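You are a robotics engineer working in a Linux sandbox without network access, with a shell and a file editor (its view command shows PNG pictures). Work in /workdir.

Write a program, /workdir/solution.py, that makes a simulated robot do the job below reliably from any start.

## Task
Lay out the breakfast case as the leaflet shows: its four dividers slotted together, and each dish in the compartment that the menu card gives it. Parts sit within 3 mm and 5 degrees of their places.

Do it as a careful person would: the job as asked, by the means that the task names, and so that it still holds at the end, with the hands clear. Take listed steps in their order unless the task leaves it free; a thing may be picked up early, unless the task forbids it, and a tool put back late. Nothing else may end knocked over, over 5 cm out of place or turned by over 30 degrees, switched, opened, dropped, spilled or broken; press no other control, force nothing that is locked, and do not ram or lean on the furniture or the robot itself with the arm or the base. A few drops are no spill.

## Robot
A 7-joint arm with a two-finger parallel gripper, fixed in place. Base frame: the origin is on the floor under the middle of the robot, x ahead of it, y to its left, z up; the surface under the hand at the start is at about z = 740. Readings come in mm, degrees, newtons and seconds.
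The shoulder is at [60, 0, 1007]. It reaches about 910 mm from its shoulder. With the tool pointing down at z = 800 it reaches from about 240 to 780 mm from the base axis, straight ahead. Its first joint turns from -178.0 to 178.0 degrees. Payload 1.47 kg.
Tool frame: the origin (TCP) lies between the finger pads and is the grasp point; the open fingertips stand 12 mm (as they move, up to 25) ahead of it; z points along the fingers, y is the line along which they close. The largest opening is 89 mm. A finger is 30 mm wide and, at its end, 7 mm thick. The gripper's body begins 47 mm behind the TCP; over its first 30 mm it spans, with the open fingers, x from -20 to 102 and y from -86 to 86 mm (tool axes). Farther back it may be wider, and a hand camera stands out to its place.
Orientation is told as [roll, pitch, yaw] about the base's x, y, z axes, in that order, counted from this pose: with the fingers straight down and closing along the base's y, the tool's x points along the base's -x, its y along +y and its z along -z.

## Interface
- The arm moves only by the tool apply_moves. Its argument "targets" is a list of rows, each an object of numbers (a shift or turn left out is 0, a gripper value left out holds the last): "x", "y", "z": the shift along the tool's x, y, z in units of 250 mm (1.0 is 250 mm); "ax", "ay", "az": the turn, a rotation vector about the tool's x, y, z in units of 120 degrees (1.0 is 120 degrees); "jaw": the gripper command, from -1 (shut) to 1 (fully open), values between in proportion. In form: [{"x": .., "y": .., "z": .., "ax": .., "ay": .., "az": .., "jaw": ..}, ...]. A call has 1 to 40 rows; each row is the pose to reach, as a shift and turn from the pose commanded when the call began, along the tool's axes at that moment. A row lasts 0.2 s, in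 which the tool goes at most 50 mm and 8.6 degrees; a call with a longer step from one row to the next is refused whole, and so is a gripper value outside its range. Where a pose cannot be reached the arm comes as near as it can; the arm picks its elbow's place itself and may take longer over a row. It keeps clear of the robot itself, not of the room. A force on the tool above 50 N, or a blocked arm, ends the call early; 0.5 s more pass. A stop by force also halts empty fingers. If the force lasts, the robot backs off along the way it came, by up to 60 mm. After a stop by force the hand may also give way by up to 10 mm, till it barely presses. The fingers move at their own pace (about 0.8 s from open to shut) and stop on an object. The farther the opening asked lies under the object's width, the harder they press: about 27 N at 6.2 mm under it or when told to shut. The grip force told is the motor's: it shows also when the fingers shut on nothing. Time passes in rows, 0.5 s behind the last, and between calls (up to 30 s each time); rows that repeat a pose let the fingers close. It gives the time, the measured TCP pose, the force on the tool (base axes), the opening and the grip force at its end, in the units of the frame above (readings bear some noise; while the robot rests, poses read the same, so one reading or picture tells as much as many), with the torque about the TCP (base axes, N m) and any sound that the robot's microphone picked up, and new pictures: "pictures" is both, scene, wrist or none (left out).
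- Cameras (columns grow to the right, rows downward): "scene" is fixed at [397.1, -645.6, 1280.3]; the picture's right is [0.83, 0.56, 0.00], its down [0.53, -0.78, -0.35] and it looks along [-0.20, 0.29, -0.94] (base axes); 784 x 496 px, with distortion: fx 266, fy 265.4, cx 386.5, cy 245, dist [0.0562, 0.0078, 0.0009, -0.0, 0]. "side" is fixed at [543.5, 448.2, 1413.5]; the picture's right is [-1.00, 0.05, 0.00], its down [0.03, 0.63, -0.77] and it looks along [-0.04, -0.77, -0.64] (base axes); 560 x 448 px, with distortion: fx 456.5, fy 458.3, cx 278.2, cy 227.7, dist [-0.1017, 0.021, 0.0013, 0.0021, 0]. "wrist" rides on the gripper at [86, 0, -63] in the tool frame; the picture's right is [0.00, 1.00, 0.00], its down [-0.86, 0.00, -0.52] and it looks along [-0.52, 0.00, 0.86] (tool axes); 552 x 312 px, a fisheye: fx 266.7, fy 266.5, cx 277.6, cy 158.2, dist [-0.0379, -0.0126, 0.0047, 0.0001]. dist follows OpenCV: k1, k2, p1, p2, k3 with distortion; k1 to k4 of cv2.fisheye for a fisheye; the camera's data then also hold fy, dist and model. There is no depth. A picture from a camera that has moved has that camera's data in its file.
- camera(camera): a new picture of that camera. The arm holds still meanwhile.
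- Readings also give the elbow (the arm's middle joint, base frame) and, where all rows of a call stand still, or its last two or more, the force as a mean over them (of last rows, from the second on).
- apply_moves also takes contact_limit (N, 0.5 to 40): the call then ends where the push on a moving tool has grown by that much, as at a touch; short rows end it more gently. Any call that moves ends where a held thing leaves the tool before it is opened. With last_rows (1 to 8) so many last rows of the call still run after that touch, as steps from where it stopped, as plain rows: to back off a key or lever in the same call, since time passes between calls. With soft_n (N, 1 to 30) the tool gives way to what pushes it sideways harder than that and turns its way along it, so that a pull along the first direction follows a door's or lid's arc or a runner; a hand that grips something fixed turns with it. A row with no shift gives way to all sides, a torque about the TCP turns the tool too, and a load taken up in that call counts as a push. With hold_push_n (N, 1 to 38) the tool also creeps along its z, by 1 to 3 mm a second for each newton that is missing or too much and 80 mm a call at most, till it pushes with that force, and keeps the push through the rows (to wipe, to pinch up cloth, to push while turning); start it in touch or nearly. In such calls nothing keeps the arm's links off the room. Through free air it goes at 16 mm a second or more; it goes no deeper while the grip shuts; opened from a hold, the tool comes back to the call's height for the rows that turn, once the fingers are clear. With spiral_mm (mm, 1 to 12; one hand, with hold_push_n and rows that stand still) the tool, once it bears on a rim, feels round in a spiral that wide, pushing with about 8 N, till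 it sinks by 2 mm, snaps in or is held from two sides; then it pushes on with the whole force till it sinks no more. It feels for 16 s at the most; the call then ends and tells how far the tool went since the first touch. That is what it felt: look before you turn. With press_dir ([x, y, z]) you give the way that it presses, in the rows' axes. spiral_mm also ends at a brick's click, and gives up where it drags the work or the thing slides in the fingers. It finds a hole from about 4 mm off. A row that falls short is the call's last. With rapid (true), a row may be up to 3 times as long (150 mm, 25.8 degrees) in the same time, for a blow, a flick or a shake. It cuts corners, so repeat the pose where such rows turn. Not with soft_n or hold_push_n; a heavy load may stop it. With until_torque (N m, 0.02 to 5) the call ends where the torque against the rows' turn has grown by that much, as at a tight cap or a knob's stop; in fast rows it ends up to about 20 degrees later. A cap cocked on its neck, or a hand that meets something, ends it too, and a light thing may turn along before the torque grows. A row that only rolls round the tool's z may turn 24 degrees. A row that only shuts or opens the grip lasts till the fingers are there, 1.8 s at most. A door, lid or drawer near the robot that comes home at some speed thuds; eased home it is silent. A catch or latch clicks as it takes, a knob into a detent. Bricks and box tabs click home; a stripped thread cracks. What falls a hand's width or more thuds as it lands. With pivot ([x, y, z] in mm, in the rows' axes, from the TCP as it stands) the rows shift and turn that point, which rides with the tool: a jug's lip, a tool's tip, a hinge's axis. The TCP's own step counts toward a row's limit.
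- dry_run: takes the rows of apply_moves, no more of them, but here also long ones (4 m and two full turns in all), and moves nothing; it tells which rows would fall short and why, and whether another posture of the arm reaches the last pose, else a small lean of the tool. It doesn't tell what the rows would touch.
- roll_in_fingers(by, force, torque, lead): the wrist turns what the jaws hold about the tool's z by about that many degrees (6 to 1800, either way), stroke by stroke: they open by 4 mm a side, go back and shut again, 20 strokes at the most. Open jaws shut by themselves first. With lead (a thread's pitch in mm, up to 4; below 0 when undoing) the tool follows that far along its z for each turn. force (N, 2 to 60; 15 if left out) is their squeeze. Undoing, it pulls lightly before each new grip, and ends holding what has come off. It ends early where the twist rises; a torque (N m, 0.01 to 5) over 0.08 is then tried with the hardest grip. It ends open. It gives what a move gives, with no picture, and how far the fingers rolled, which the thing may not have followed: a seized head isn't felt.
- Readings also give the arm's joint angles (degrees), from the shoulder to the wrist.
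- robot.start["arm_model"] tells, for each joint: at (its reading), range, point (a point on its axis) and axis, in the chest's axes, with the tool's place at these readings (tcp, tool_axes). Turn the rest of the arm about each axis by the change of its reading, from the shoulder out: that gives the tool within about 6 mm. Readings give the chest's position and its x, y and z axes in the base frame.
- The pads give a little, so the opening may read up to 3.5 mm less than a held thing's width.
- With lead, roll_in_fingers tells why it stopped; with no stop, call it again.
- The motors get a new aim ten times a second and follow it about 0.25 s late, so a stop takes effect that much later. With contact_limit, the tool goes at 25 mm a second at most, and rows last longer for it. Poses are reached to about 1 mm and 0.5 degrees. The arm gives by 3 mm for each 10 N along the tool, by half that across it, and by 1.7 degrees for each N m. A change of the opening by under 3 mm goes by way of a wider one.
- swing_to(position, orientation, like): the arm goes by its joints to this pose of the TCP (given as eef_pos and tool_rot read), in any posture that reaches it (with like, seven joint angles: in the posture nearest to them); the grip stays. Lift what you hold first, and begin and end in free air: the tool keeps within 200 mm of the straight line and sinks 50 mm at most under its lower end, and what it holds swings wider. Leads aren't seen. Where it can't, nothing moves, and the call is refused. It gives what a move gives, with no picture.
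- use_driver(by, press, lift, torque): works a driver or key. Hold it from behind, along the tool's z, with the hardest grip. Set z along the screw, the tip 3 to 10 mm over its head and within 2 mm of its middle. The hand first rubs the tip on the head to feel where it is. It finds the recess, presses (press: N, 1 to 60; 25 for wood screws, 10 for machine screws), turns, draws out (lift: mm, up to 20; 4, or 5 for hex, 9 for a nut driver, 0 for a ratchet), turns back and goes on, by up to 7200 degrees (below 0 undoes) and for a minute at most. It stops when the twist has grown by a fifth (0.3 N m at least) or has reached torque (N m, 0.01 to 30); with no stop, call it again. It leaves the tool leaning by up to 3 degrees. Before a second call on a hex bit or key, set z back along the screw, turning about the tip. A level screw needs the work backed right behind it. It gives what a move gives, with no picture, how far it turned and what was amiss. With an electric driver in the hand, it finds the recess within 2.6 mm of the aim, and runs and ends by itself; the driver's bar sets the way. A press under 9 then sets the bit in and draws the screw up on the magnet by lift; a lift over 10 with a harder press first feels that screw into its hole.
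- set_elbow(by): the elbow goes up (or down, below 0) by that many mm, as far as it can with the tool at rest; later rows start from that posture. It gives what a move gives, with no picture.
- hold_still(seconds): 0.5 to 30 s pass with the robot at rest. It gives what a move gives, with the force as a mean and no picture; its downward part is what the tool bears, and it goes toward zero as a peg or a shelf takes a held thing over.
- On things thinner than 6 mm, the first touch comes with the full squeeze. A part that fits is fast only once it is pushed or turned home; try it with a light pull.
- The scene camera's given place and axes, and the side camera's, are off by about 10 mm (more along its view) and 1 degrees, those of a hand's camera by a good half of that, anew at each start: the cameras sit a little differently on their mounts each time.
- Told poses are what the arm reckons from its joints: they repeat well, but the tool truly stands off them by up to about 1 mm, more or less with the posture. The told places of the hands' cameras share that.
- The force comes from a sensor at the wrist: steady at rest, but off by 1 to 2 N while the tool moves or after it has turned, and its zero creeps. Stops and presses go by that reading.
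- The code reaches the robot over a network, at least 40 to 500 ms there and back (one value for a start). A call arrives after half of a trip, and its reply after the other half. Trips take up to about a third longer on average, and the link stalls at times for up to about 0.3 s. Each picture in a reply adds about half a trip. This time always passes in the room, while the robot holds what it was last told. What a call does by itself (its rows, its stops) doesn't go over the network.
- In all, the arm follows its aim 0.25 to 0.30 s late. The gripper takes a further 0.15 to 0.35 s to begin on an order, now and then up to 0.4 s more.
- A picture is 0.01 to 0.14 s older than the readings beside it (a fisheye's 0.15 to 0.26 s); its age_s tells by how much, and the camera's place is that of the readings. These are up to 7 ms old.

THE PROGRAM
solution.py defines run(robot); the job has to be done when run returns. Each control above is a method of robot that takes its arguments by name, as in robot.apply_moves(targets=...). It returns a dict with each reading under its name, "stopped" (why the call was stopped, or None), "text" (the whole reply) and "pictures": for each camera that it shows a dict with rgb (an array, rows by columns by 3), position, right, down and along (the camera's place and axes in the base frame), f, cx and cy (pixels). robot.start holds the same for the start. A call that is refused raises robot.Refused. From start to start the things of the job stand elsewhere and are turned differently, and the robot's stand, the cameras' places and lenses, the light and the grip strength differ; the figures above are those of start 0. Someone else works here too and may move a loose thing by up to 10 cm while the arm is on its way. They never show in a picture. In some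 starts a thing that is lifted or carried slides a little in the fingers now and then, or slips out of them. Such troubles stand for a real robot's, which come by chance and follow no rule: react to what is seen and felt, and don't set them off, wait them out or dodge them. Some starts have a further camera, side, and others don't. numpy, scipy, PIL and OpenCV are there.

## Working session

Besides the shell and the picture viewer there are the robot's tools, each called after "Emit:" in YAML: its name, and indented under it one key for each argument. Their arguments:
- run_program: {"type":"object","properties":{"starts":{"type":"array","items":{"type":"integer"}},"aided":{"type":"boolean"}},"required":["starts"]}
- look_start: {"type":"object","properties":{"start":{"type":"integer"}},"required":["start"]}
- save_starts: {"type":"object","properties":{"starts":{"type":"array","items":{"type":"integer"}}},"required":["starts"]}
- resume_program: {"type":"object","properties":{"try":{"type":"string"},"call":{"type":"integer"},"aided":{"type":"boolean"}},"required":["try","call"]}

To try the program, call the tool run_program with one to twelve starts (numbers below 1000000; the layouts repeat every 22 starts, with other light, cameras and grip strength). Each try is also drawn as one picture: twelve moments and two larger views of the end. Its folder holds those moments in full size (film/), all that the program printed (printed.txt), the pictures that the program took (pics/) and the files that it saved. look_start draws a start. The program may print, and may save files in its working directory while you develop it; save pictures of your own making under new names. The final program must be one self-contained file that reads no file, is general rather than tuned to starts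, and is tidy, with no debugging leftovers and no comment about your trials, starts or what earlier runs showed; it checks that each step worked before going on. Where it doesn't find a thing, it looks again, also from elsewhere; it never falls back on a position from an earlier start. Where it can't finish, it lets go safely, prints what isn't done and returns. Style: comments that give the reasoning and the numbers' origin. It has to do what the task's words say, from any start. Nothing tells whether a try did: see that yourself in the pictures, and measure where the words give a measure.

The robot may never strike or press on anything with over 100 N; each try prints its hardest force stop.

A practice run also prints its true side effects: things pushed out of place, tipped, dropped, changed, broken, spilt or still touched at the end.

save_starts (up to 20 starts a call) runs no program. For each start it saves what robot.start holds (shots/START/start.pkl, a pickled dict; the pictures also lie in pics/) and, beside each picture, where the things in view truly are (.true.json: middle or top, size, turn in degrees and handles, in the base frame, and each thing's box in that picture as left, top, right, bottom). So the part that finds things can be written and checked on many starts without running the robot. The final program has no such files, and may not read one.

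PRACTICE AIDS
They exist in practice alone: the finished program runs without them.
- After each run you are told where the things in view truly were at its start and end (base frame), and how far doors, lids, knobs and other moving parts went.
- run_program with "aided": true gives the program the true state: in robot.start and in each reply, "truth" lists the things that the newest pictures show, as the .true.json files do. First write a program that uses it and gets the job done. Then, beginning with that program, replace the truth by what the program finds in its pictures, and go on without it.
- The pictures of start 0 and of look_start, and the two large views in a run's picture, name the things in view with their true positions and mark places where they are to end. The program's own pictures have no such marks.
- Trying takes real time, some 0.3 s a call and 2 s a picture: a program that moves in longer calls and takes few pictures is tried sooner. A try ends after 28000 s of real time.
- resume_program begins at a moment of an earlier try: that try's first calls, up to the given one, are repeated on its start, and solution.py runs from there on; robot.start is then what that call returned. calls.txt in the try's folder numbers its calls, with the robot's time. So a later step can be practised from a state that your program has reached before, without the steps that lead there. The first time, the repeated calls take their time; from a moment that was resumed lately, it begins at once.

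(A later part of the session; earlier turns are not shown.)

View /workdir/v/a.png

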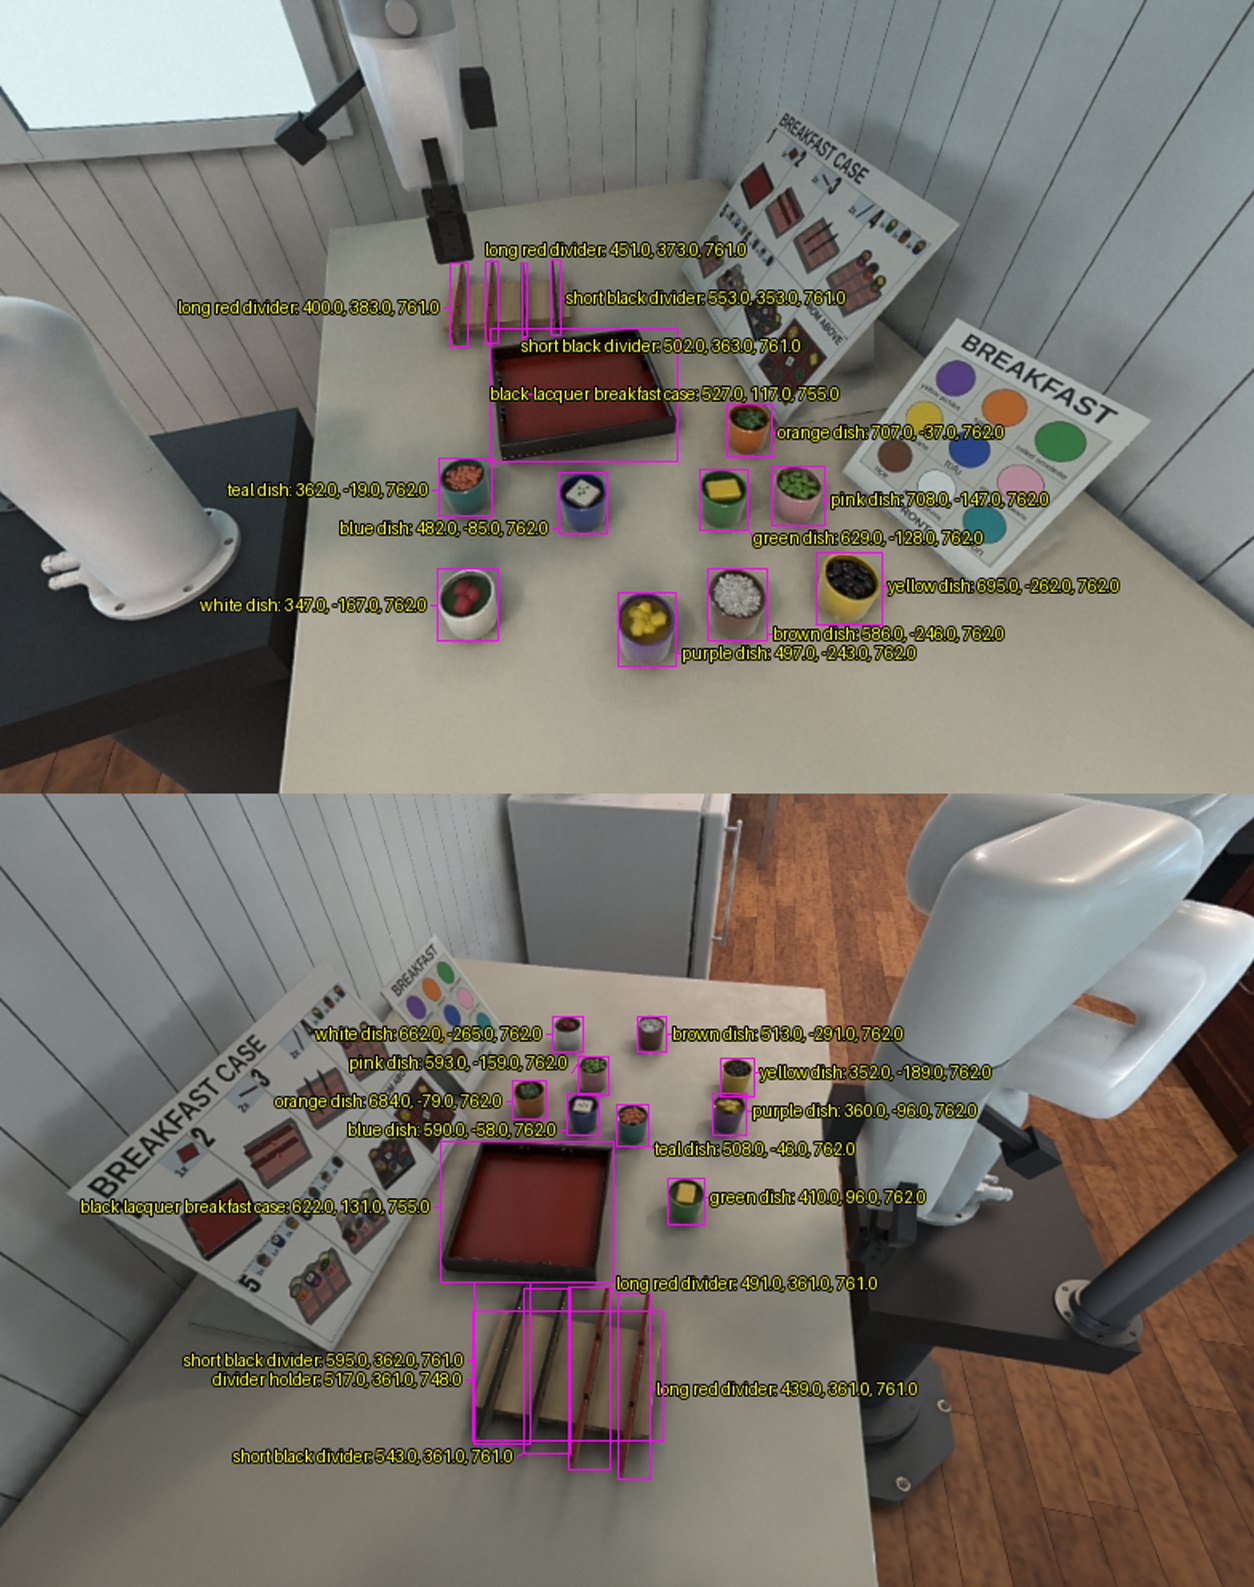

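View /workdir/v/b.png

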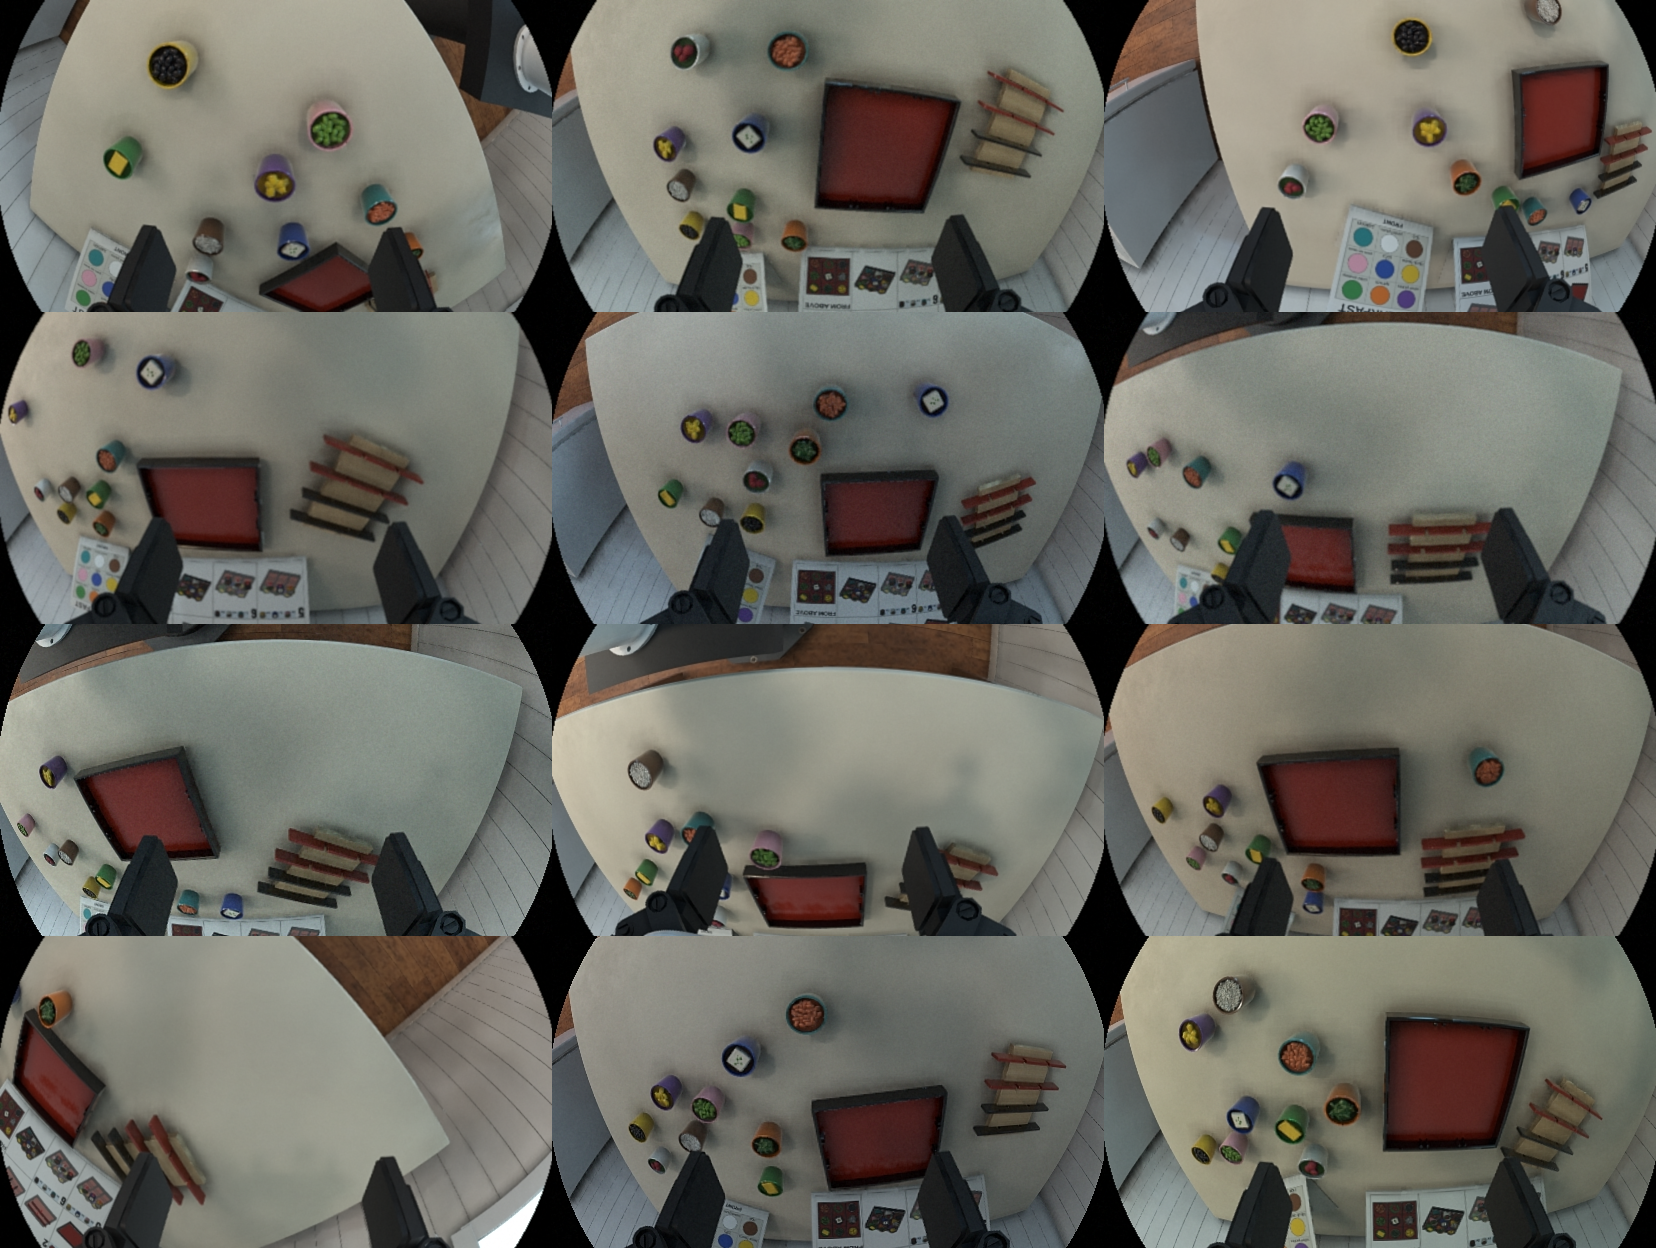

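```bash
cd /workdir; mkdir -p src; cat > src/xlib.py <<'E'
import numpy as np, cv2, pickle, os
from scipy.spatial.transform import Rotation as Rot
R0=np.diag([-1.,1.,-1.])
def rpy(r,p,y): return Rot.from_euler('xyz',[r,p,y],degrees=True).as_matrix()@R0
class Arm:
    def __init__(s,robot):
        s.r=robot; s.last=robot.start; s.p=np.array(robot.start['eef_pos'],float); s.R=rpy(*robot.start['tool_rot']); s.log=[]
    def sync(s):
        s.p=np.array(s.last['eef_pos'],float); s.R=rpy(*s.last['tool_rot'])
    def go(s,p=None,R=None,jaw=None,step=40,hold=0,pic=None,tag='',**kw):
        p=s.p if p is None else np.array(p,float); R=s.R if R is None else R
        d=s.R.T@(p-s.p); rv=Rot.from_matrix(s.R.T@R).as_rotvec(degrees=True)
        n=int(max(1,np.ceil(np.linalg.norm(d)/step),np.ceil(np.linalg.norm(rv)/8)))
        rows=[]
        for i in list(range(1,n+1))+[n]*hold:
            a=d*i/n/250; b=rv*i/n/120
            row=dict(x=a[0],y=a[1],z=a[2],ax=b[0],ay=b[1],az=b[2])
            row={k:float(v) for k,v in row.items()}
            if jaw is not None: row['jaw']=float(jaw)
            rows.append(row)
        if pic: kw['pictures']=pic
        r=s.r.apply_moves(targets=rows,**kw); s.last=r
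        s.p=p; s.R=R
        e=np.array(r['eef_pos'])-p
        print(tag,'t',r['t'],'cmd',p.round(1),'err',e.round(1),'rot',r['tool_rot'],'F',r['wrist_force'],'M',r['moment'],'w',r['gripper_width'],r['finger_force'],'q',r['joint angles'],'stop',r['stopped'])
        s.log.append((tag,p,R,r))
        return r
    def save(s): pickle.dump(s.log,open('log.pkl','wb'))
E
cat > src/x1.py <<'E'
def run(robot):
    a=Arm(robot)
    print(os.getcwd(), robot.start.keys()); print(robot.start['truth'])
    r=a.go([480,100,1050],rpy(0,0,0),pic='wrist',hold=1); print(r['text']); print(r.keys())
    # leaflet and card
    for y in (290,190,90):
        a.go([690,y,930],rpy(0,-40,0),pic='wrist',hold=1,tag='leaf')
    for y in (60,190,300):
        a.go([720,y,850],rpy(0,-30,0),pic='wrist',hold=1,tag='leaf')
    a.go([700,0,900],rpy(0,-30,0))
    a.go([750,-150,880],rpy(0,-30,0),pic='wrist',hold=1,tag='card')
    c=np.array([527,117,0.])
    a.go([600,0,900],rpy(0,0,0))
    for yaw in (-5,85,175,85,-5,-95):
        a.go(c+[0,0,900],rpy(0,0,yaw),pic='wrist',hold=1,tag='case')
        d=np.array([np.cos(np.radians(yaw)),np.sin(np.radians(yaw)),0])
        a.go(c+70*d+[0,0,800],rpy(0,0,yaw),pic='wrist',hold=1,tag='casein')
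        a.go(c-100*d+[0,0,810],rpy(0,0,yaw),pic='wrist',hold=1,tag='caseout')
    h=np.array([476,368,0.])
    for yaw in (-101,-11,79):
        a.go(h+[0,0,900],rpy(0,0,yaw),pic='wrist',hold=1,tag='rack')
        d=np.array([np.cos(np.radians(yaw)),np.sin(np.radians(yaw)),0])
        a.go(h+40*d+[0,0,810],rpy(0,0,yaw),pic='wrist',hold=1,tag='rack')
        a.go(h-80*d+[0,0,810],rpy(0,0,yaw),pic='wrist',hold=1,tag='rack')
    a.go([350,200,900],rpy(0,0,0))
    for j in (1,.6,.3,0,-.4,-.8,-1):
        a.go(jaw=j,hold=4,pic='both',tag='jaw%g'%j)
    a.save()
E
cat src/xlib.py src/x1.py > solution.py
```

```text
(no output)
```

Emit:
run_program:
  starts: [1]
  aided: true

```text
start 1: the program ran to its end; ended at 86 s after 45 calls; force stops 2, the hardest at 56 N; side effects: none; picture: runs/005_start1/film.png
truly, at the start (base frame, mm): black lacquer breakfast case middle [527.0, 117.0, 755.0], turned -5.0 degrees; long red divider middle [400.0, 383.0, 761.0], turned -101.0 degrees; short black divider middle [502.0, 363.0, 761.0], turned -101.0 degrees; long red divider middle [451.0, 373.0, 761.0], turned -101.0 degrees; short black divider middle [553.0, 353.0, 761.0], turned -101.0 degrees; brown dish middle [586.0, -246.0, 762.0], turned -160.0 degrees; white dish middle [347.0, -167.0, 762.0], turned -30.0 degrees; teal dish middle [362.0, -19.0, 762.0], turned 84.0 degrees; yellow dish middle [695.0, -262.0, 762.0], turned 110.0 degrees; blue dish middle [482.0, -85.0, 762.0], turned -74.0 degrees; pink dish middle [708.0, -147.0, 762.0], turned -91.0 degrees; purple dish middle [497.0, -243.0, 762.0], turned 154.0 degrees; orange dish middle [707.0, -37.0, 762.0], turned 86.0 degrees; green dish middle [629.0, -128.0, 762.0],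 turned -160.0 degrees
truly, at the end (base frame, mm): black lacquer breakfast case middle [618.0, 185.0, 755.0], turned 11.0 degrees; long red divider middle [391.0, 402.0, 761.0], turned -96.0 degrees; short black divider middle [496.0, 412.0, 761.0], turned -97.0 degrees; long red divider middle [444.0, 417.0, 761.0], turned -97.0 degrees; short black divider middle [549.0, 417.0, 761.0], turned -97.0 degrees; brown dish middle [586.0, -246.0, 762.0], turned -160.0 degrees; white dish middle [347.0, -167.0, 762.0], turned -30.0 degrees; teal dish middle [362.0, -19.0, 762.0], turned 84.0 degrees; yellow dish middle [695.0, -262.0, 762.0], turned 110.0 degrees; blue dish middle [482.0, -85.0, 762.0], turned -74.0 degrees; pink dish middle [708.0, -147.0, 762.0], turned -91.0 degrees; purple dish middle [497.0, -243.0, 762.0], turned 154.0 degrees; orange dish middle [707.0, -37.0, 762.0], turned 86.0 degrees; green dish middle [629.0, -128.0, 762.0], turned -160.0 degrees; divider holder middle [468.0, 395.0, 748.0], turned -97.0 degrees; leaflet middle [895.0, 161.0, 873.0], turned -92.0 degrees
 168.9 -212.3  -29.3] rot [1.5, 0.5, -124.9] F [-0.3, -3.0, 1.6] M [0.6, -0.31, 0.09] w 88.9 0.2 q [149.0, -88.2, -89.2, 78.5, -89.7, 90.5, -7.6] stop None
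rack t 62.4 cmd [397.5 383.3 810. ] err [ 340.4 -157.6  -30.8] rot [1.4, 0.2, -124.8] F [-2.0, -4.0, -0.9] M [0.65, -0.19, 0.06] w 88.9 0.0 q [175.4, -87.9, -90.8, 43.0, -89.3, 90.3, -16.8] stop None
rack t 65.6 cmd [476. 368. 900.] err [ 214.3 -207.9  -30.9] rot [0.1, -1.7, -35.0] F [-0.3, -1.6, -0.1] M [0.25, -0.04, 0.01] w 88.9 0.0 q [153.7, -81.0, -84.4, 71.6, -84.8, 97.7, -99.0] stop None
rack t 67.0 cmd [483.6 407.3 810. ] err [ 241.3 -270.1  -28. ] rot [0.0, -1.6, -35.1] F [-1.1, -0.7, 2.9] M [0.07, 0.03, -0.01] w 89.2 0.0 q [156.5, -88.4, -88.8, 63.5, -90.6, 91.4, -104.9] stop None
rack t 68.5 cmd [460.7 289.5 810. ] err [165.8 -84.5 -33. ] rot [0.3, -1.4, -34.8] F [-0.4, -1.4, -0.2] M [0.22, -0.05, 0.02] w 88.9 0.1 q [148.3, -88.8, -88.8, 90.3, -90.2, 91.1, -86.6] stop None
 t 71.1 cmd [350. 200. 900.] err [238.  142.9 -35.1] rot [1.6, -0.2, -114.2] F [-1.0, -4.1, -0.5] M [0.64, -0.16, 0.03] w 88.9 0.1 q [168.2, -80.8, -84.6, 78.5, -83.5, 97.3, 1.6] stop None
jaw1 t 72.8 cmd [350. 200. 900.] err [237.8 142.9 -35.3] rot [1.6, -0.1, -114.0] F [-0.9, -3.8, -0.7] M [0.59, -0.15, 0.03] w 88.9 0.0 q [168.2, -80.8, -84.6, 78.5, -83.6, 97.3, 1.5] stop None
jaw0.6 t 74.8 cmd [350. 200. 900.] err [237.8 142.9 -35.3] rot [1.6, -0.1, -114.0] F [-0.9, -3.8, -0.7] M [0.58, -0.14, 0.03] w 70.7 0.1 q [168.2, -80.8, -84.6, 78.5, -83.6, 97.3, 1.5] stop None
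jaw0.3 t 76.9 cmd [350. 200. 900.] err [237.8 142.9 -35.3] rot [1.6, -0.1, -114.0] F [-1.0, -3.8, -0.7] M [0.58, -0.16, 0.03] w 58.0 0.1 q [168.2, -80.8, -84.6, 78.5, -83.6, 97.3, 1.5] stop None
jaw0 t 79.2 cmd [350. 200. 900.] err [237.8 142.9 -35.3] rot [1.6, -0.1, -114.0] F [-0.9, -3.6, -0.8] M [0.56, -0.14, 0.03] w 43.9 0.0 q [168.2, -80.8, -84.6, 78.5, -83.6, 97.3, 1.5] stop None
jaw-0.4 t 81.3 cmd [350. 200. 900.] err [237.8 142.9 -35.3] rot [1.6, -0.1, -114.0] F [-1.0, -3.7, -0.7] M [0.56, -0.16, 0.03] w 26.8 0.1 q [168.2, -80.8, -84.6, 78.5, -83.6, 97.3, 1.5] stop None
jaw-0.8 t 83.3 cmd [350. 200. 900.] err [237.8 142.9 -35.3] rot [1.6, -0.1, -114.0] F [-1.1, -3.6, -0.9] M [0.56, -0.18, 0.03] w 8.1 0.2 q [168.2, -80.8, -84.6, 78.5, -83.6, 97.3, 1.5] stop None
jaw-1 t 85.4 cmd [350. 200. 900.] err [237.8 142.9 -35.3] rot [1.6, -0.1, -114.0] F [-1.1, -3.8, -1.0] M [0.59, -0.18, 0.03] w 0.0 22.4 q [168.2, -80.8, -84.6, 78.5, -83.6, 97.3, 1.5] stop None
```

```bash
cd /workdir/runs/005_start1; ls . pics | head -30; cut -c1-260 printed.txt | head -60; head -5 calls.txt | cut -c1-300
```

```text
.:
calls.txt
film
film.png
log.pkl
pics
printed.txt
solution.py

pics:
000_scene.json
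000_scene.png
000_side.json
000_side.png
000_wrist.json
000_wrist.png
001_wrist.json
001_wrist.png
002_wrist.json
002_wrist.png
003_wrist.json
003_wrist.png
005_wrist.json
005_wrist.png
006_wrist.json
006_wrist.png
007_wrist.json
007_wrist.png
008_wrist.json
008_wrist.png
/workdir/runs/005_start1 dict_keys(['stopped', 'text', 't', 'eef_pos', 'tool_rot', 'wrist_force', 'moment', 'gripper_width', 'finger_force', 'joint angles', 'elbow', 'chest position', 'chest axes', 'truth', 'pictures', 'arm_model'])
[{'name': 'black lacquer breakfast case', 'centre': [527.0, 117.0, 755.0], 'size': [222.0, 204.0, 30.0], 'yaw': -5.0, 'tilt': 0, 'foot_top_z': [740.0, 770.0]}, {'name': 'long red divider', 'centre': [400.0, 383.0, 761.0], 'size': [209.0, 6.0, 26.0], 'yaw': -10
 t 1.4 cmd [ 480.  100. 1050.] err [ 0.5 -0.8  0.2] rot [0.0, 0.0, 0.0] F [0.3, 0.0, 0.1] M [-0.02, 0.03, -0.01] w 88.9 0.0 q [98.3, -34.3, -66.1, 111.3, -31.1, 85.0, -140.4] stop None
t: 1.4
eef_pos: [480.5, 99.2, 1050.2]
tool_rot: [0.0, 0.0, 0.0]
wrist_force: [0.3, 0.0, 0.1]
moment: [-0.02, 0.03, -0.01]
gripper_width: 88.9
finger_force: 0.0
joint angles: [98.3, -34.3, -66.1, 111.3, -31.1, 85.0, -140.4]
elbow: [128.8, -139.2, 1261.0]
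joints allow a turn about the tool's z of: [340.0, -60.0]
chest position: [-0.1, -0.1, 1006.9]
chest axes: [[1.0, 0.0001, 0.0], [-0.0001, 1.0, 0.0], [0.0, 0.0, 1.0]]
dict_keys(['stopped', 'text', 't', 'eef_pos', 'tool_rot', 'wrist_force', 'moment', 'gripper_width', 'finger_force', 'joint angles', 'elbow', "joints allow a turn about the tool's z of", 'chest position', 'chest axes', 'truth', 'pictures'])
leaf t 3.9 cmd [690. 290. 930.] err [-0.2  0.1  0. ] rot [-0.1, -40.0, 0.0] F [-0.5, -0.9, 0.0] M [0.1, -0.07, 0.08] w 88.9 0.1 q [165.5, -39.3, -126.3, 97.1, -80.9, 44.0, -100.9] stop None
leaf t 5.3 cmd [690. 190. 930.] err [ 0.6 -0.6 -0.1] rot [-0.1, -40.0, 0.0] F [-0.5, -0.9, -0.5] M [0.1, -0.12, 0.09] w 88.9 0.0 q [148.3, -33.7, -122.6, 107.5, -81.0, 34.6, -105.2] stop None
leaf t 6.8 cmd [690.  90. 930.] err [ 0.5 -1.   0.3] rot [-0.1, -40.0, 0.0] F [-0.7, -0.7, -0.5] M [0.07, -0.13, 0.07] w 88.9 0.1 q [134.2, -29.5, -122.5, 113.6, -77.8, 24.3, -114.1] stop None
leaf t 8.2 cmd [720.  60. 850.] err [ 0.1 -0.6 -0.3] rot [0.0, -29.9, 0.0] F [-0.2, -0.5, -0.2] M [0.05, -0.04, 0.05] w 88.9 0.2 q [139.7, -44.9, -127.4, 102.9, -72.4, 31.9, -127.2] stop None
leaf t 9.9 cmd [720. 190. 850.] err [0.7 0.1 0.7] rot [0.0, -30.0, 0.1] F [-0.3, -0.8, -0.1] M [0.09, -0.06, 0.06] w 88.9 0.0 q [156.5, -48.1, -128.3, 95.3, -75.0, 40.1, -116.0] stop None
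leaf t 11.4 cmd [720. 300. 850.] err [ 0.4 -0.4  0.5] rot [0.0, -30.0, 0.0] F [-0.3, -0.8, 0.0] M [0.09, -0.04, 0.05] w 88.9 0.1 q [170.9, -56.0, -126.5, 82.5, -78.0, 50.2, -111.0] stop None
 t 13.8 cmd [700.   0. 900.] err [ 0.7 -1.1  0.4] rot [0.1, -30.0, 0.0] F [-0.5, -0.7, -0.2] M [0.07, -0.08, 0.04] w 88.9 0.0 q [122.8, -42.4, -114.6, 108.1, -68.2, 35.4, -136.6] stop None
card t 15.6 cmd [ 750. -150.  880.] err [ 0.4 -0.9 -0.6] rot [0.0, -30.0, 0.0] F [-0.2, -0.9, -0.1] M [0.1, -0.04, 0.06] w 88.9 0.1 q [119.7, -56.2, -117.6, 90.9, -64.5, 38.2, -158.7] stop None
 t 17.6 cmd [600.   0. 900.] err [-0.7 -0.4  0. ] rot [-0.1, -0.1, -0.1] F [0.3, 0.1, -0.4] M [0.0, 0.04, -0.01] w 88.9 0.1 q [120.4, -41.9, -105.5, 104.1, -43.6, 69.2, -151.3] stop None
case t 19.2 cmd [527. 117. 900.] err [ 0.4 -0.1  0.1] rot [-0.1, 0.2, -5.1] F [-0.1, -0.5, 0.1] M [0.06, 0.0, -0.01] w 88.9 0.1 q [120.5, -33.6, -97.1, 118.0, -37.8, 63.3, -133.5] stop None
casein t 20.9 cmd [596.7 110.9 800. ] err [ 0.1 -0.5 -0.2] rot [-0.1, 0.1, -5.1] F [-0.1, -0.1, -0.2] M [0.02, -0.02, -0.02] w 88.9 0.1 q [140.3, -47.8, -118.8, 106.0, -49.8, 58.3, -131.9] stop None
caseout t 22.9 cmd [427.4 125.7 810. ] err [ 0.2  0.1 -0.7] rot [-0.1, 0.0, -5.0] F [0.1, -0.3, 0.3] M [0.04, 0.02, -0.01] w 88.9 0.1 q [111.2, -30.6, -93.8, 142.2, -45.6, 45.6, -122.8] stop None
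case t 25.6 cmd [527. 117. 900.] err [-25.6   1.4 -23.8] rot [0.1, -0.1, 61.7] F [0.6, 1.7, 0.8] M [-0.3, 0.1, -0.02] w 88.9 0.0 q [129.3, -104.7, -64.2, 120.4, -90.3, 119.3, -175.4] stop None
casein t 27.2 cmd [533.1 186.7 800. ] err [  1.8  -7.5 -22.9] rot [0.0, 0.1, 61.7] F [1.1, 0.1, 1.7] M [-0.36, 0.17, 0.05] w 88.9 0.0 q [134.2, -95.9, -84.1, 113.2, -93.1, 97.8, -174.8] stop None
caseout t 28.9 cmd [518.3  17.4 810. ] err [-23.3  94.1 -28.8] rot [-0.7, 0.2, 60.0] F [0.5, 2.1, 0.6] M [-0.35, 0.09, -0.02] w 88.9 0.2 q [119.6, -100.7, -82.2, 126.4, -94.8, 102.9, -175.3] stop None
case t 29.7 cmd [527. 117. 900.] err [ -31.5   -4.5 -117.7] rot [-0.7, 0.4, 59.9] F [0.6, 2.2, 0.6] M [-0.34, 0.11, -0.03] w 88.9 0.0 q [118.9, -90.7, -86.2, 126.2, -89.1, 93.9, -174.8] stop None
casein t 30.9 cmd [457.3 123.1 800. ] err [ 56.   14.3 -41.7] rot [-0.1, 0.0, 60.5] F [-0.6, 0.4, 4.6] M [-0.31, 0.16, 0.01] w 90.0 1.5 q [124.6, -91.0, -89.8, 121.0, -90.8, 90.8, -174.9] stop stopped in row 4: the force on the tool passed its limit at 56 N (t
caseout t 31.8 cmd [626.6 108.3 810. ] err [-126.4    4.7  -50.5] rot [-0.5, -0.2, 60.0] F [1.6, 3.4, 4.1] M [-0.32, 0.16, -0.03] w 89.7 1.1 q [118.9, -92.1, -89.3, 125.6, -91.8, 91.7, -175.5] stop None
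case t 35.0 cmd [527. 117. 900.] err [ 22.6  81.9 -50.9] rot [0.1, -0.4, -30.0] F [-0.3, -1.6, -0.6] M [0.24, -0.05, 0.01] w 88.9 0.1 q [139.0, -84.0, -81.3, 106.8, -82.1, 96.6, -83.4] stop None
casein t 36.7 cmd [533.1 186.7 800. ] err [ 75.5  -7.6 -27.9] rot [3.6, -0.5, -28.4] F [-8.3, 15.3, 30.0] M [1.06, -0.43, 0.49] w 87.6 0.0 q [139.4, -90.8, -88.5, 99.4, -90.9, 88.0, -92.9] stop None
caseout t 38.6 cmd [518.3  17.4 810. ] err [-53.5 230.1 -51.5] rot [0.0, -0.5, -30.5] F [2.5, -2.0, 2.2] M [0.1, 0.06, -0.02] w 89.7 0.8 q [139.3, -90.2, -90.1, 121.1, -90.8, 90.1, -69.1] stop None
case t 41.8 cmd [527. 117. 900.] err [ 22.   81.4 -51.5] rot [0.6, -0.2, -120.1] F [-1.0, -3.6, -0.9] M [0.55, -0.17, 0.02] w 88.9 0.0 q [138.9, -82.8, -82.0, 106.8, -81.3, 95.7, 6.8] stop None
casein t 43.5 cmd [596.7 110.9 800. ] err [-80.   32.1 -40.8] rot [0.7, 0.6, -120.0] F [2.3, 4.5, 16.1] M [0.5, -0.02, -0.02] w 90.0 2.2 q [125.3, -89.4, -90.5, 120.7, -90.5, 88.8, 6.0] stop None
caseout t 45.3 cmd [427.4 125.7 810. ] err [172.7 156.6 -51.4] rot [0.4, -0.2, -119.8] F [-3.6, -8.0, 3.9] M [0.72, -0.18, 0.11] w 89.2 0.1 q [157.8, -89.1, -91.2, 87.0, -89.4, 89.2, 4.6] stop None
case t 48.5 cmd [527. 117. 900.] err [ 22.1  81.4 -51.6] rot [-0.1, 0.7, 149.7] F [-1.2, -4.2, -0.7] M [0.64, -0.19, 0.02] w 88.9 0.1 q [138.6, -82.2, -82.5, 107.2, -81.0, 94.8, 96.9] stop None
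casein t 50.2 cmd [520.9  47.3 800. ] err [-25.  183.1 -39.9] rot [0.1, 1.0, 149.7] F [6.1, -13.2, 20.3] M [0.37, 0.2, 0.25] w 89.2 0.8 q [138.8, -87.1, -91.5, 117.0, -89.0, 87.7, 106.1] stop None
caseout t 52.0 cmd [535.7 216.6 810. ] err [ 99.5 -67.1 -50.3] rot [-0.2, 0.6, 149.7] F [-2.6, -1.2, 1.1] M [0.62, -0.24, -0.1] w 88.9 0.0 q [141.6, -88.1, -91.8, 92.1, -88.8, 87.9, 83.9] stop None
rack t 53.9 cmd [476. 368. 900.] err [ 289.5 -229.2  -66.3] rot [-0.2, 0.7, 145.0] F [-0.9, -4.3, -0.8] M [0.65, -0.15, 0.02] w 88.9 0.1 q [174.9, -82.8, -92.1, 31.0, -85.1, 94.6, 61.0] stop None
rack t 55.1 cmd [468.4 328.7 810. ] err [ 278.2 -174.6  -29.3] rot [0.2, 1.5, 145.0] F [-1.5, -2.8, -0.3] M [0.63, -0.18, 0.0] w 88.9 0.0 q [165.7, -86.4, -93.5, 50.0, -86.5, 89.4, 70.5] stop stopped in row 4: the force on the tool passed its limit at 50 N (th
rack t 56.0 cmd [491.3 446.5 810. ] err [ 281.9 -312.6  -27.8] rot [0.0, 1.4, 145.0] F [-3.1, -4.7, 2.8] M [0.67, -0.17, 0.03] w 88.9 0.4 q [176.3, -87.2, -93.9, 28.3, -86.3, 89.9, 59.5] stop None
rack t 59.2 cmd [476. 368. 900.] err [ 229.2 -186.6  -30.4] rot [1.2, 0.3, -125.0] F [-0.8, -3.7, -0.8] M [0.57, -0.13, 0.03] w 88.9 0.1 q [160.1, -80.3, -86.2, 63.1, -84.1, 97.2, -11.1] stop None
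rack t 60.7 cmd [515.3 360.4 810. ] err [ 168.9 -212.3  -29.3] rot [1.5, 0.5, -124.9] F [-0.3, -3.0, 1.6] M [0.6, -0.31, 0.09] w 88.9 0.2 q [149.0, -88.2, -89.2, 78.5, -89.7, 90.5, -7.6] stop None
rack t 62.4 cmd [397.5 383.3 810. ] err [ 340.4 -157.6  -30.8] rot [1.4, 0.2, -124.8] F [-2.0, -4.0, -0.9] M [0.65, -0.19, 0.06] w 88.9 0.0 q [175.4, -87.9, -90.8, 43.0, -89.3, 90.3, -16.8] stop None
rack t 65.6 cmd [476. 368. 900.] err [ 214.3 -207.9  -30.9] rot [0.1, -1.7, -35.0] F [-0.3, -1.6, -0.1] M [0.25, -0.04, 0.01] w 88.9 0.0 q [153.7, -81.0, -84.4, 71.6, -84.8, 97.7, -99.0] stop None
rack t 67.0 cmd [483.6 407.3 810. ] err [ 241.3 -270.1  -28. ] rot [0.0, -1.6, -35.1] F [-1.1, -0.7, 2.9] M [0.07, 0.03, -0.01] w 89.2 0.0 q [156.5, -88.4, -88.8, 63.5, -90.6, 91.4, -104.9] stop None
rack t 68.5 cmd [460.7 289.5 810. ] err [165.8 -84.5 -33. ] rot [0.3, -1.4, -34.8] F [-0.4, -1.4, -0.2] M [0.22, -0.05, 0.02] w 88.9 0.1 q [148.3, -88.8, -88.8, 90.3, -90.2, 91.1, -86.6] stop None
 t 71.1 cmd [350. 200. 900.] err [238.  142.9 -35.1] rot [1.6, -0.2, -114.2] F [-1.0, -4.1, -0.5] M [0.64, -0.16, 0.03] w 88.9 0.1 q [168.2, -80.8, -84.6, 78.5, -83.5, 97.3, 1.6] stop None
jaw1 t 72.8 cmd [350. 200. 900.] err [237.8 142.9 -35.3] rot [1.6, -0.1, -114.0] F [-0.9, -3.8, -0.7] M [0.59, -0.15, 0.03] w 88.9 0.0 q [168.2, -80.8, -84.6, 78.5, -83.6, 97.3, 1.5] stop None
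jaw0.6 t 74.8 cmd [350. 200. 900.] err [237.8 142.9 -35.3] rot [1.6, -0.1, -114.0] F [-0.9, -3.8, -0.7] M [0.58, -0.14, 0.03] w 70.7 0.1 q [168.2, -80.8, -84.6, 78.5, -83.6, 97.3, 1.5] stop None
jaw0.3 t 76.9 cmd [350. 200. 900.] err [237.8 142.9 -35.3] rot [1.6, -0.1, -114.0] F [-1.0, -3.8, -0.7] M [0.58, -0.16, 0.03] w 58.0 0.1 q [168.2, -80.8, -84.6, 78.5, -83.6, 97.3, 1.5] stop None
jaw0 t 79.2 cmd [350. 200. 900.] err [237.8 142.9 -35.3] rot [1.6, -0.1, -114.0] F [-0.9, -3.6, -0.8] M [0.56, -0.14, 0.03] w 43.9 0.0 q [168.2, -80.8, -84.6, 78.5, -83.6, 97.3, 1.5] stop None
jaw-0.4 t 81.3 cmd [350. 200. 900.] err [237.8 142.9 -35.3] rot [1.6, -0.1, -114.0] F [-1.0, -3.7, -0.7] M [0.56, -0.16, 0.03] w 26.8 0.1 q [168.2, -80.8, -84.6, 78.5, -83.6, 97.3, 1.5] stop None
jaw-0.8 t 83.3 cmd [350. 200. 900.] err [237.8 142.9 -35.3] rot [1.6, -0.1, -114.0] F [-1.1, -3.6, -0.9] M [0.56, -0.18, 0.03] w 8.1 0.2 q [168.2, -80.8, -84.6, 78.5, -83.6, 97.3, 1.5] stop None
jaw-1 t 85.4 cmd [350. 200. 900.] err [237.8 142.9 -35.3] rot [1.6, -0.1, -114.0] F [-1.1, -3.8, -1.0] M [0.59, -0.18, 0.03] w 0.0 22.4 q [168.2, -80.8, -84.6, 78.5, -83.6, 97.3, 1.5] stop None
1 1.4 s apply_moves
2 3.9 s apply_moves
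3 5.3 s apply_moves
4 6.8 s apply_moves
5 8.2 s apply_moves
```

View /workdir/runs/005_start1/film.png

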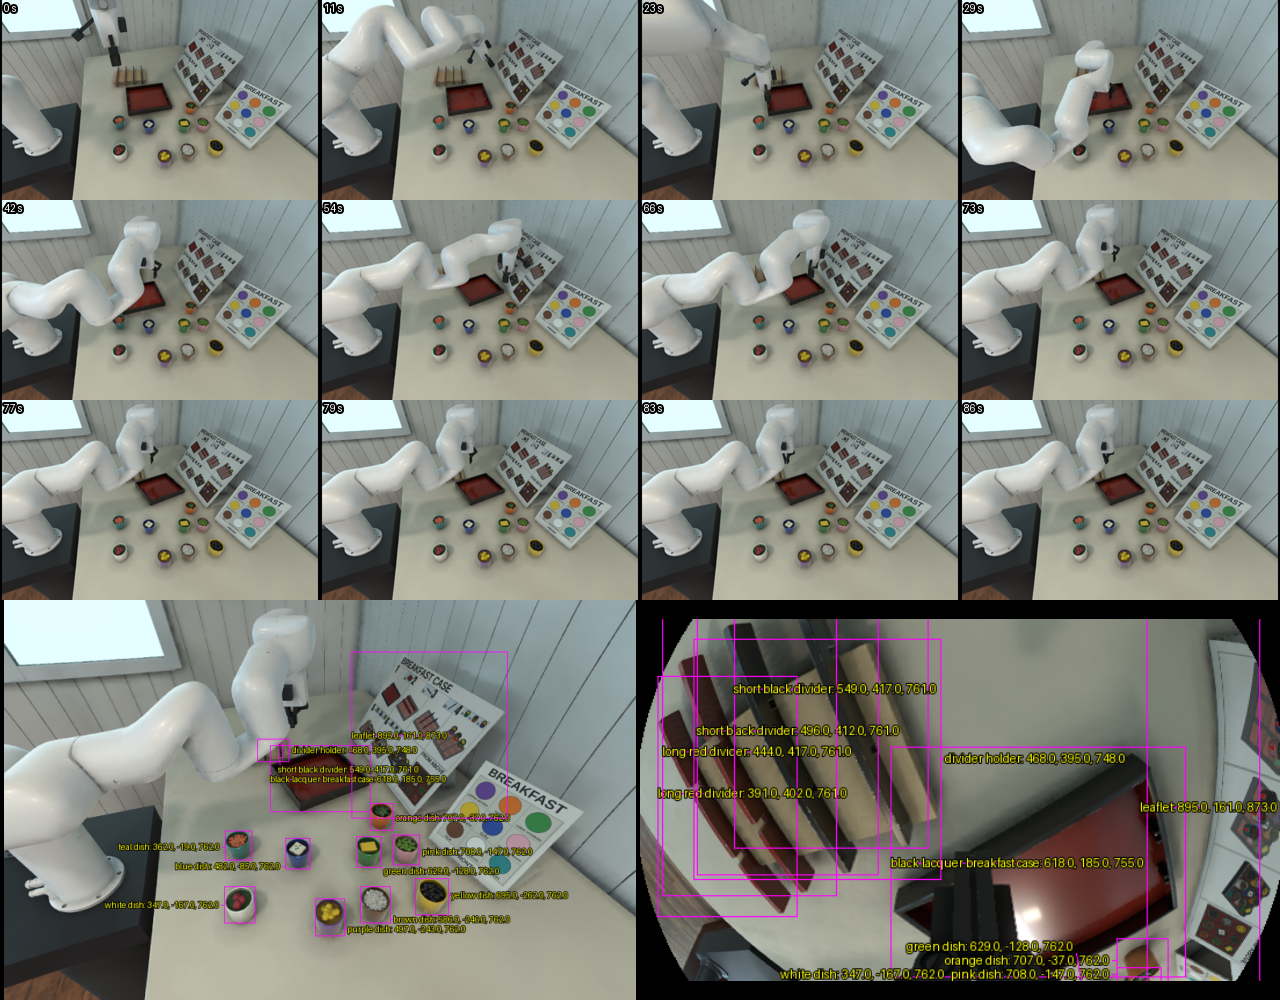

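```bash
cd /workdir; cat > mont.py <<'E'
import sys,cv2,numpy as np,glob
def mont(ims,cols,scale=1,out='/workdir/v/a.png',labels=None):
    ims=[cv2.resize(i,None,fx=scale,fy=scale,interpolation=cv2.INTER_CUBIC) for i in ims]
    if labels:
        for i,l in zip(ims,labels): cv2.putText(i,str(l),(3,14),0,.5,(0,255,255),1)
    while len(ims)%cols: ims.append(np.zeros_like(ims[0]))
    cv2.imwrite(out,np.vstack([np.hstack(ims[j:j+cols]) for j in range(0,len(ims),cols)]))
if __name__=='__main__':
    d,cols,scale=sys.argv[1],int(sys.argv[2]),float(sys.argv[3])
    d=glob.glob(f'/workdir/runs/{d}*')[0]
    fs=[f'{d}/pics/{int(n):03d}_wrist.png' for n in sys.argv[4:]]
    mont([cv2.imread(f) for f in fs],cols,scale,labels=sys.argv[4:])
E
python3 -c "
from mont import *
import pickle
L=pickle.load(open('runs/005_start1/log.pkl','rb'))
ims=[np.ascontiguousarray(l[3]['pictures']['wrist']['rgb'][::-1,::-1,::-1]) for l in L if l[0] in('leaf','card')]
mont(ims[:3],1,2.2); mont(ims[3:],2,1.8,'v/b.png')
ims=[np.ascontiguousarray(l[3]['pictures']['wrist']['rgb'][::-1,::-1,::-1]) for l in L if l[0].startswith('case')]
mont(ims[:6],2,1.8,'v/c.png')
print(L[13][3]['text']);print(L[17][3]['text'])
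"
```

```text
t: 25.6
eef_pos: [501.4, 118.4, 876.2]
tool_rot: [0.1, -0.1, 61.7]
wrist_force: [0.6, 1.7, 0.8]
moment: [-0.3, 0.1, -0.02]
gripper_width: 88.9
finger_force: 0.0
joint angles: [129.3, -104.7, -64.2, 120.4, -90.3, 119.3, -175.4]
elbow: [280.0, -194.1, 954.9]
out of reach, approached as far as the arm can: row 10 (row 10: joint 7 at its end (1 is at the shoulder); short by 12.0 mm and 8.0 degrees)
joints allow a turn about the tool's z of: [350.0, 0.0]
chest position: [-0.1, -0.1, 1006.9]
chest axes: [[1.0, 0.0, 0.0], [0.0, 1.0, 0.0], [0.0, 0.0, 1.0]]
t: 30.9
eef_pos: [513.3, 137.4, 758.3]
tool_rot: [-0.1, 0.0, 60.5]
wrist_force: [-0.6, 0.4, 4.6]
moment: [-0.31, 0.16, 0.01]
gripper_width: 90.0
finger_force: 1.5
joint angles: [124.6, -91.0, -89.8, 121.0, -90.8, 90.8, -174.9]
elbow: [270.0, -210.9, 1002.1]
joints allow a turn about the tool's z of: [350.0, 0.0]
chest position: [-0.1, -0.1, 1006.9]
chest axes: [[1.0, 0.0001, 0.0001], [-0.0001, 1.0, 0.0001], [-0.0001, -0.0001, 1.0]]
stops so far: 1, the hardest at 56 N
stopped in row 4: the force on the tool passed its limit at 56 N (the readings are from after the stop); the commanded pose is now the measured one
```

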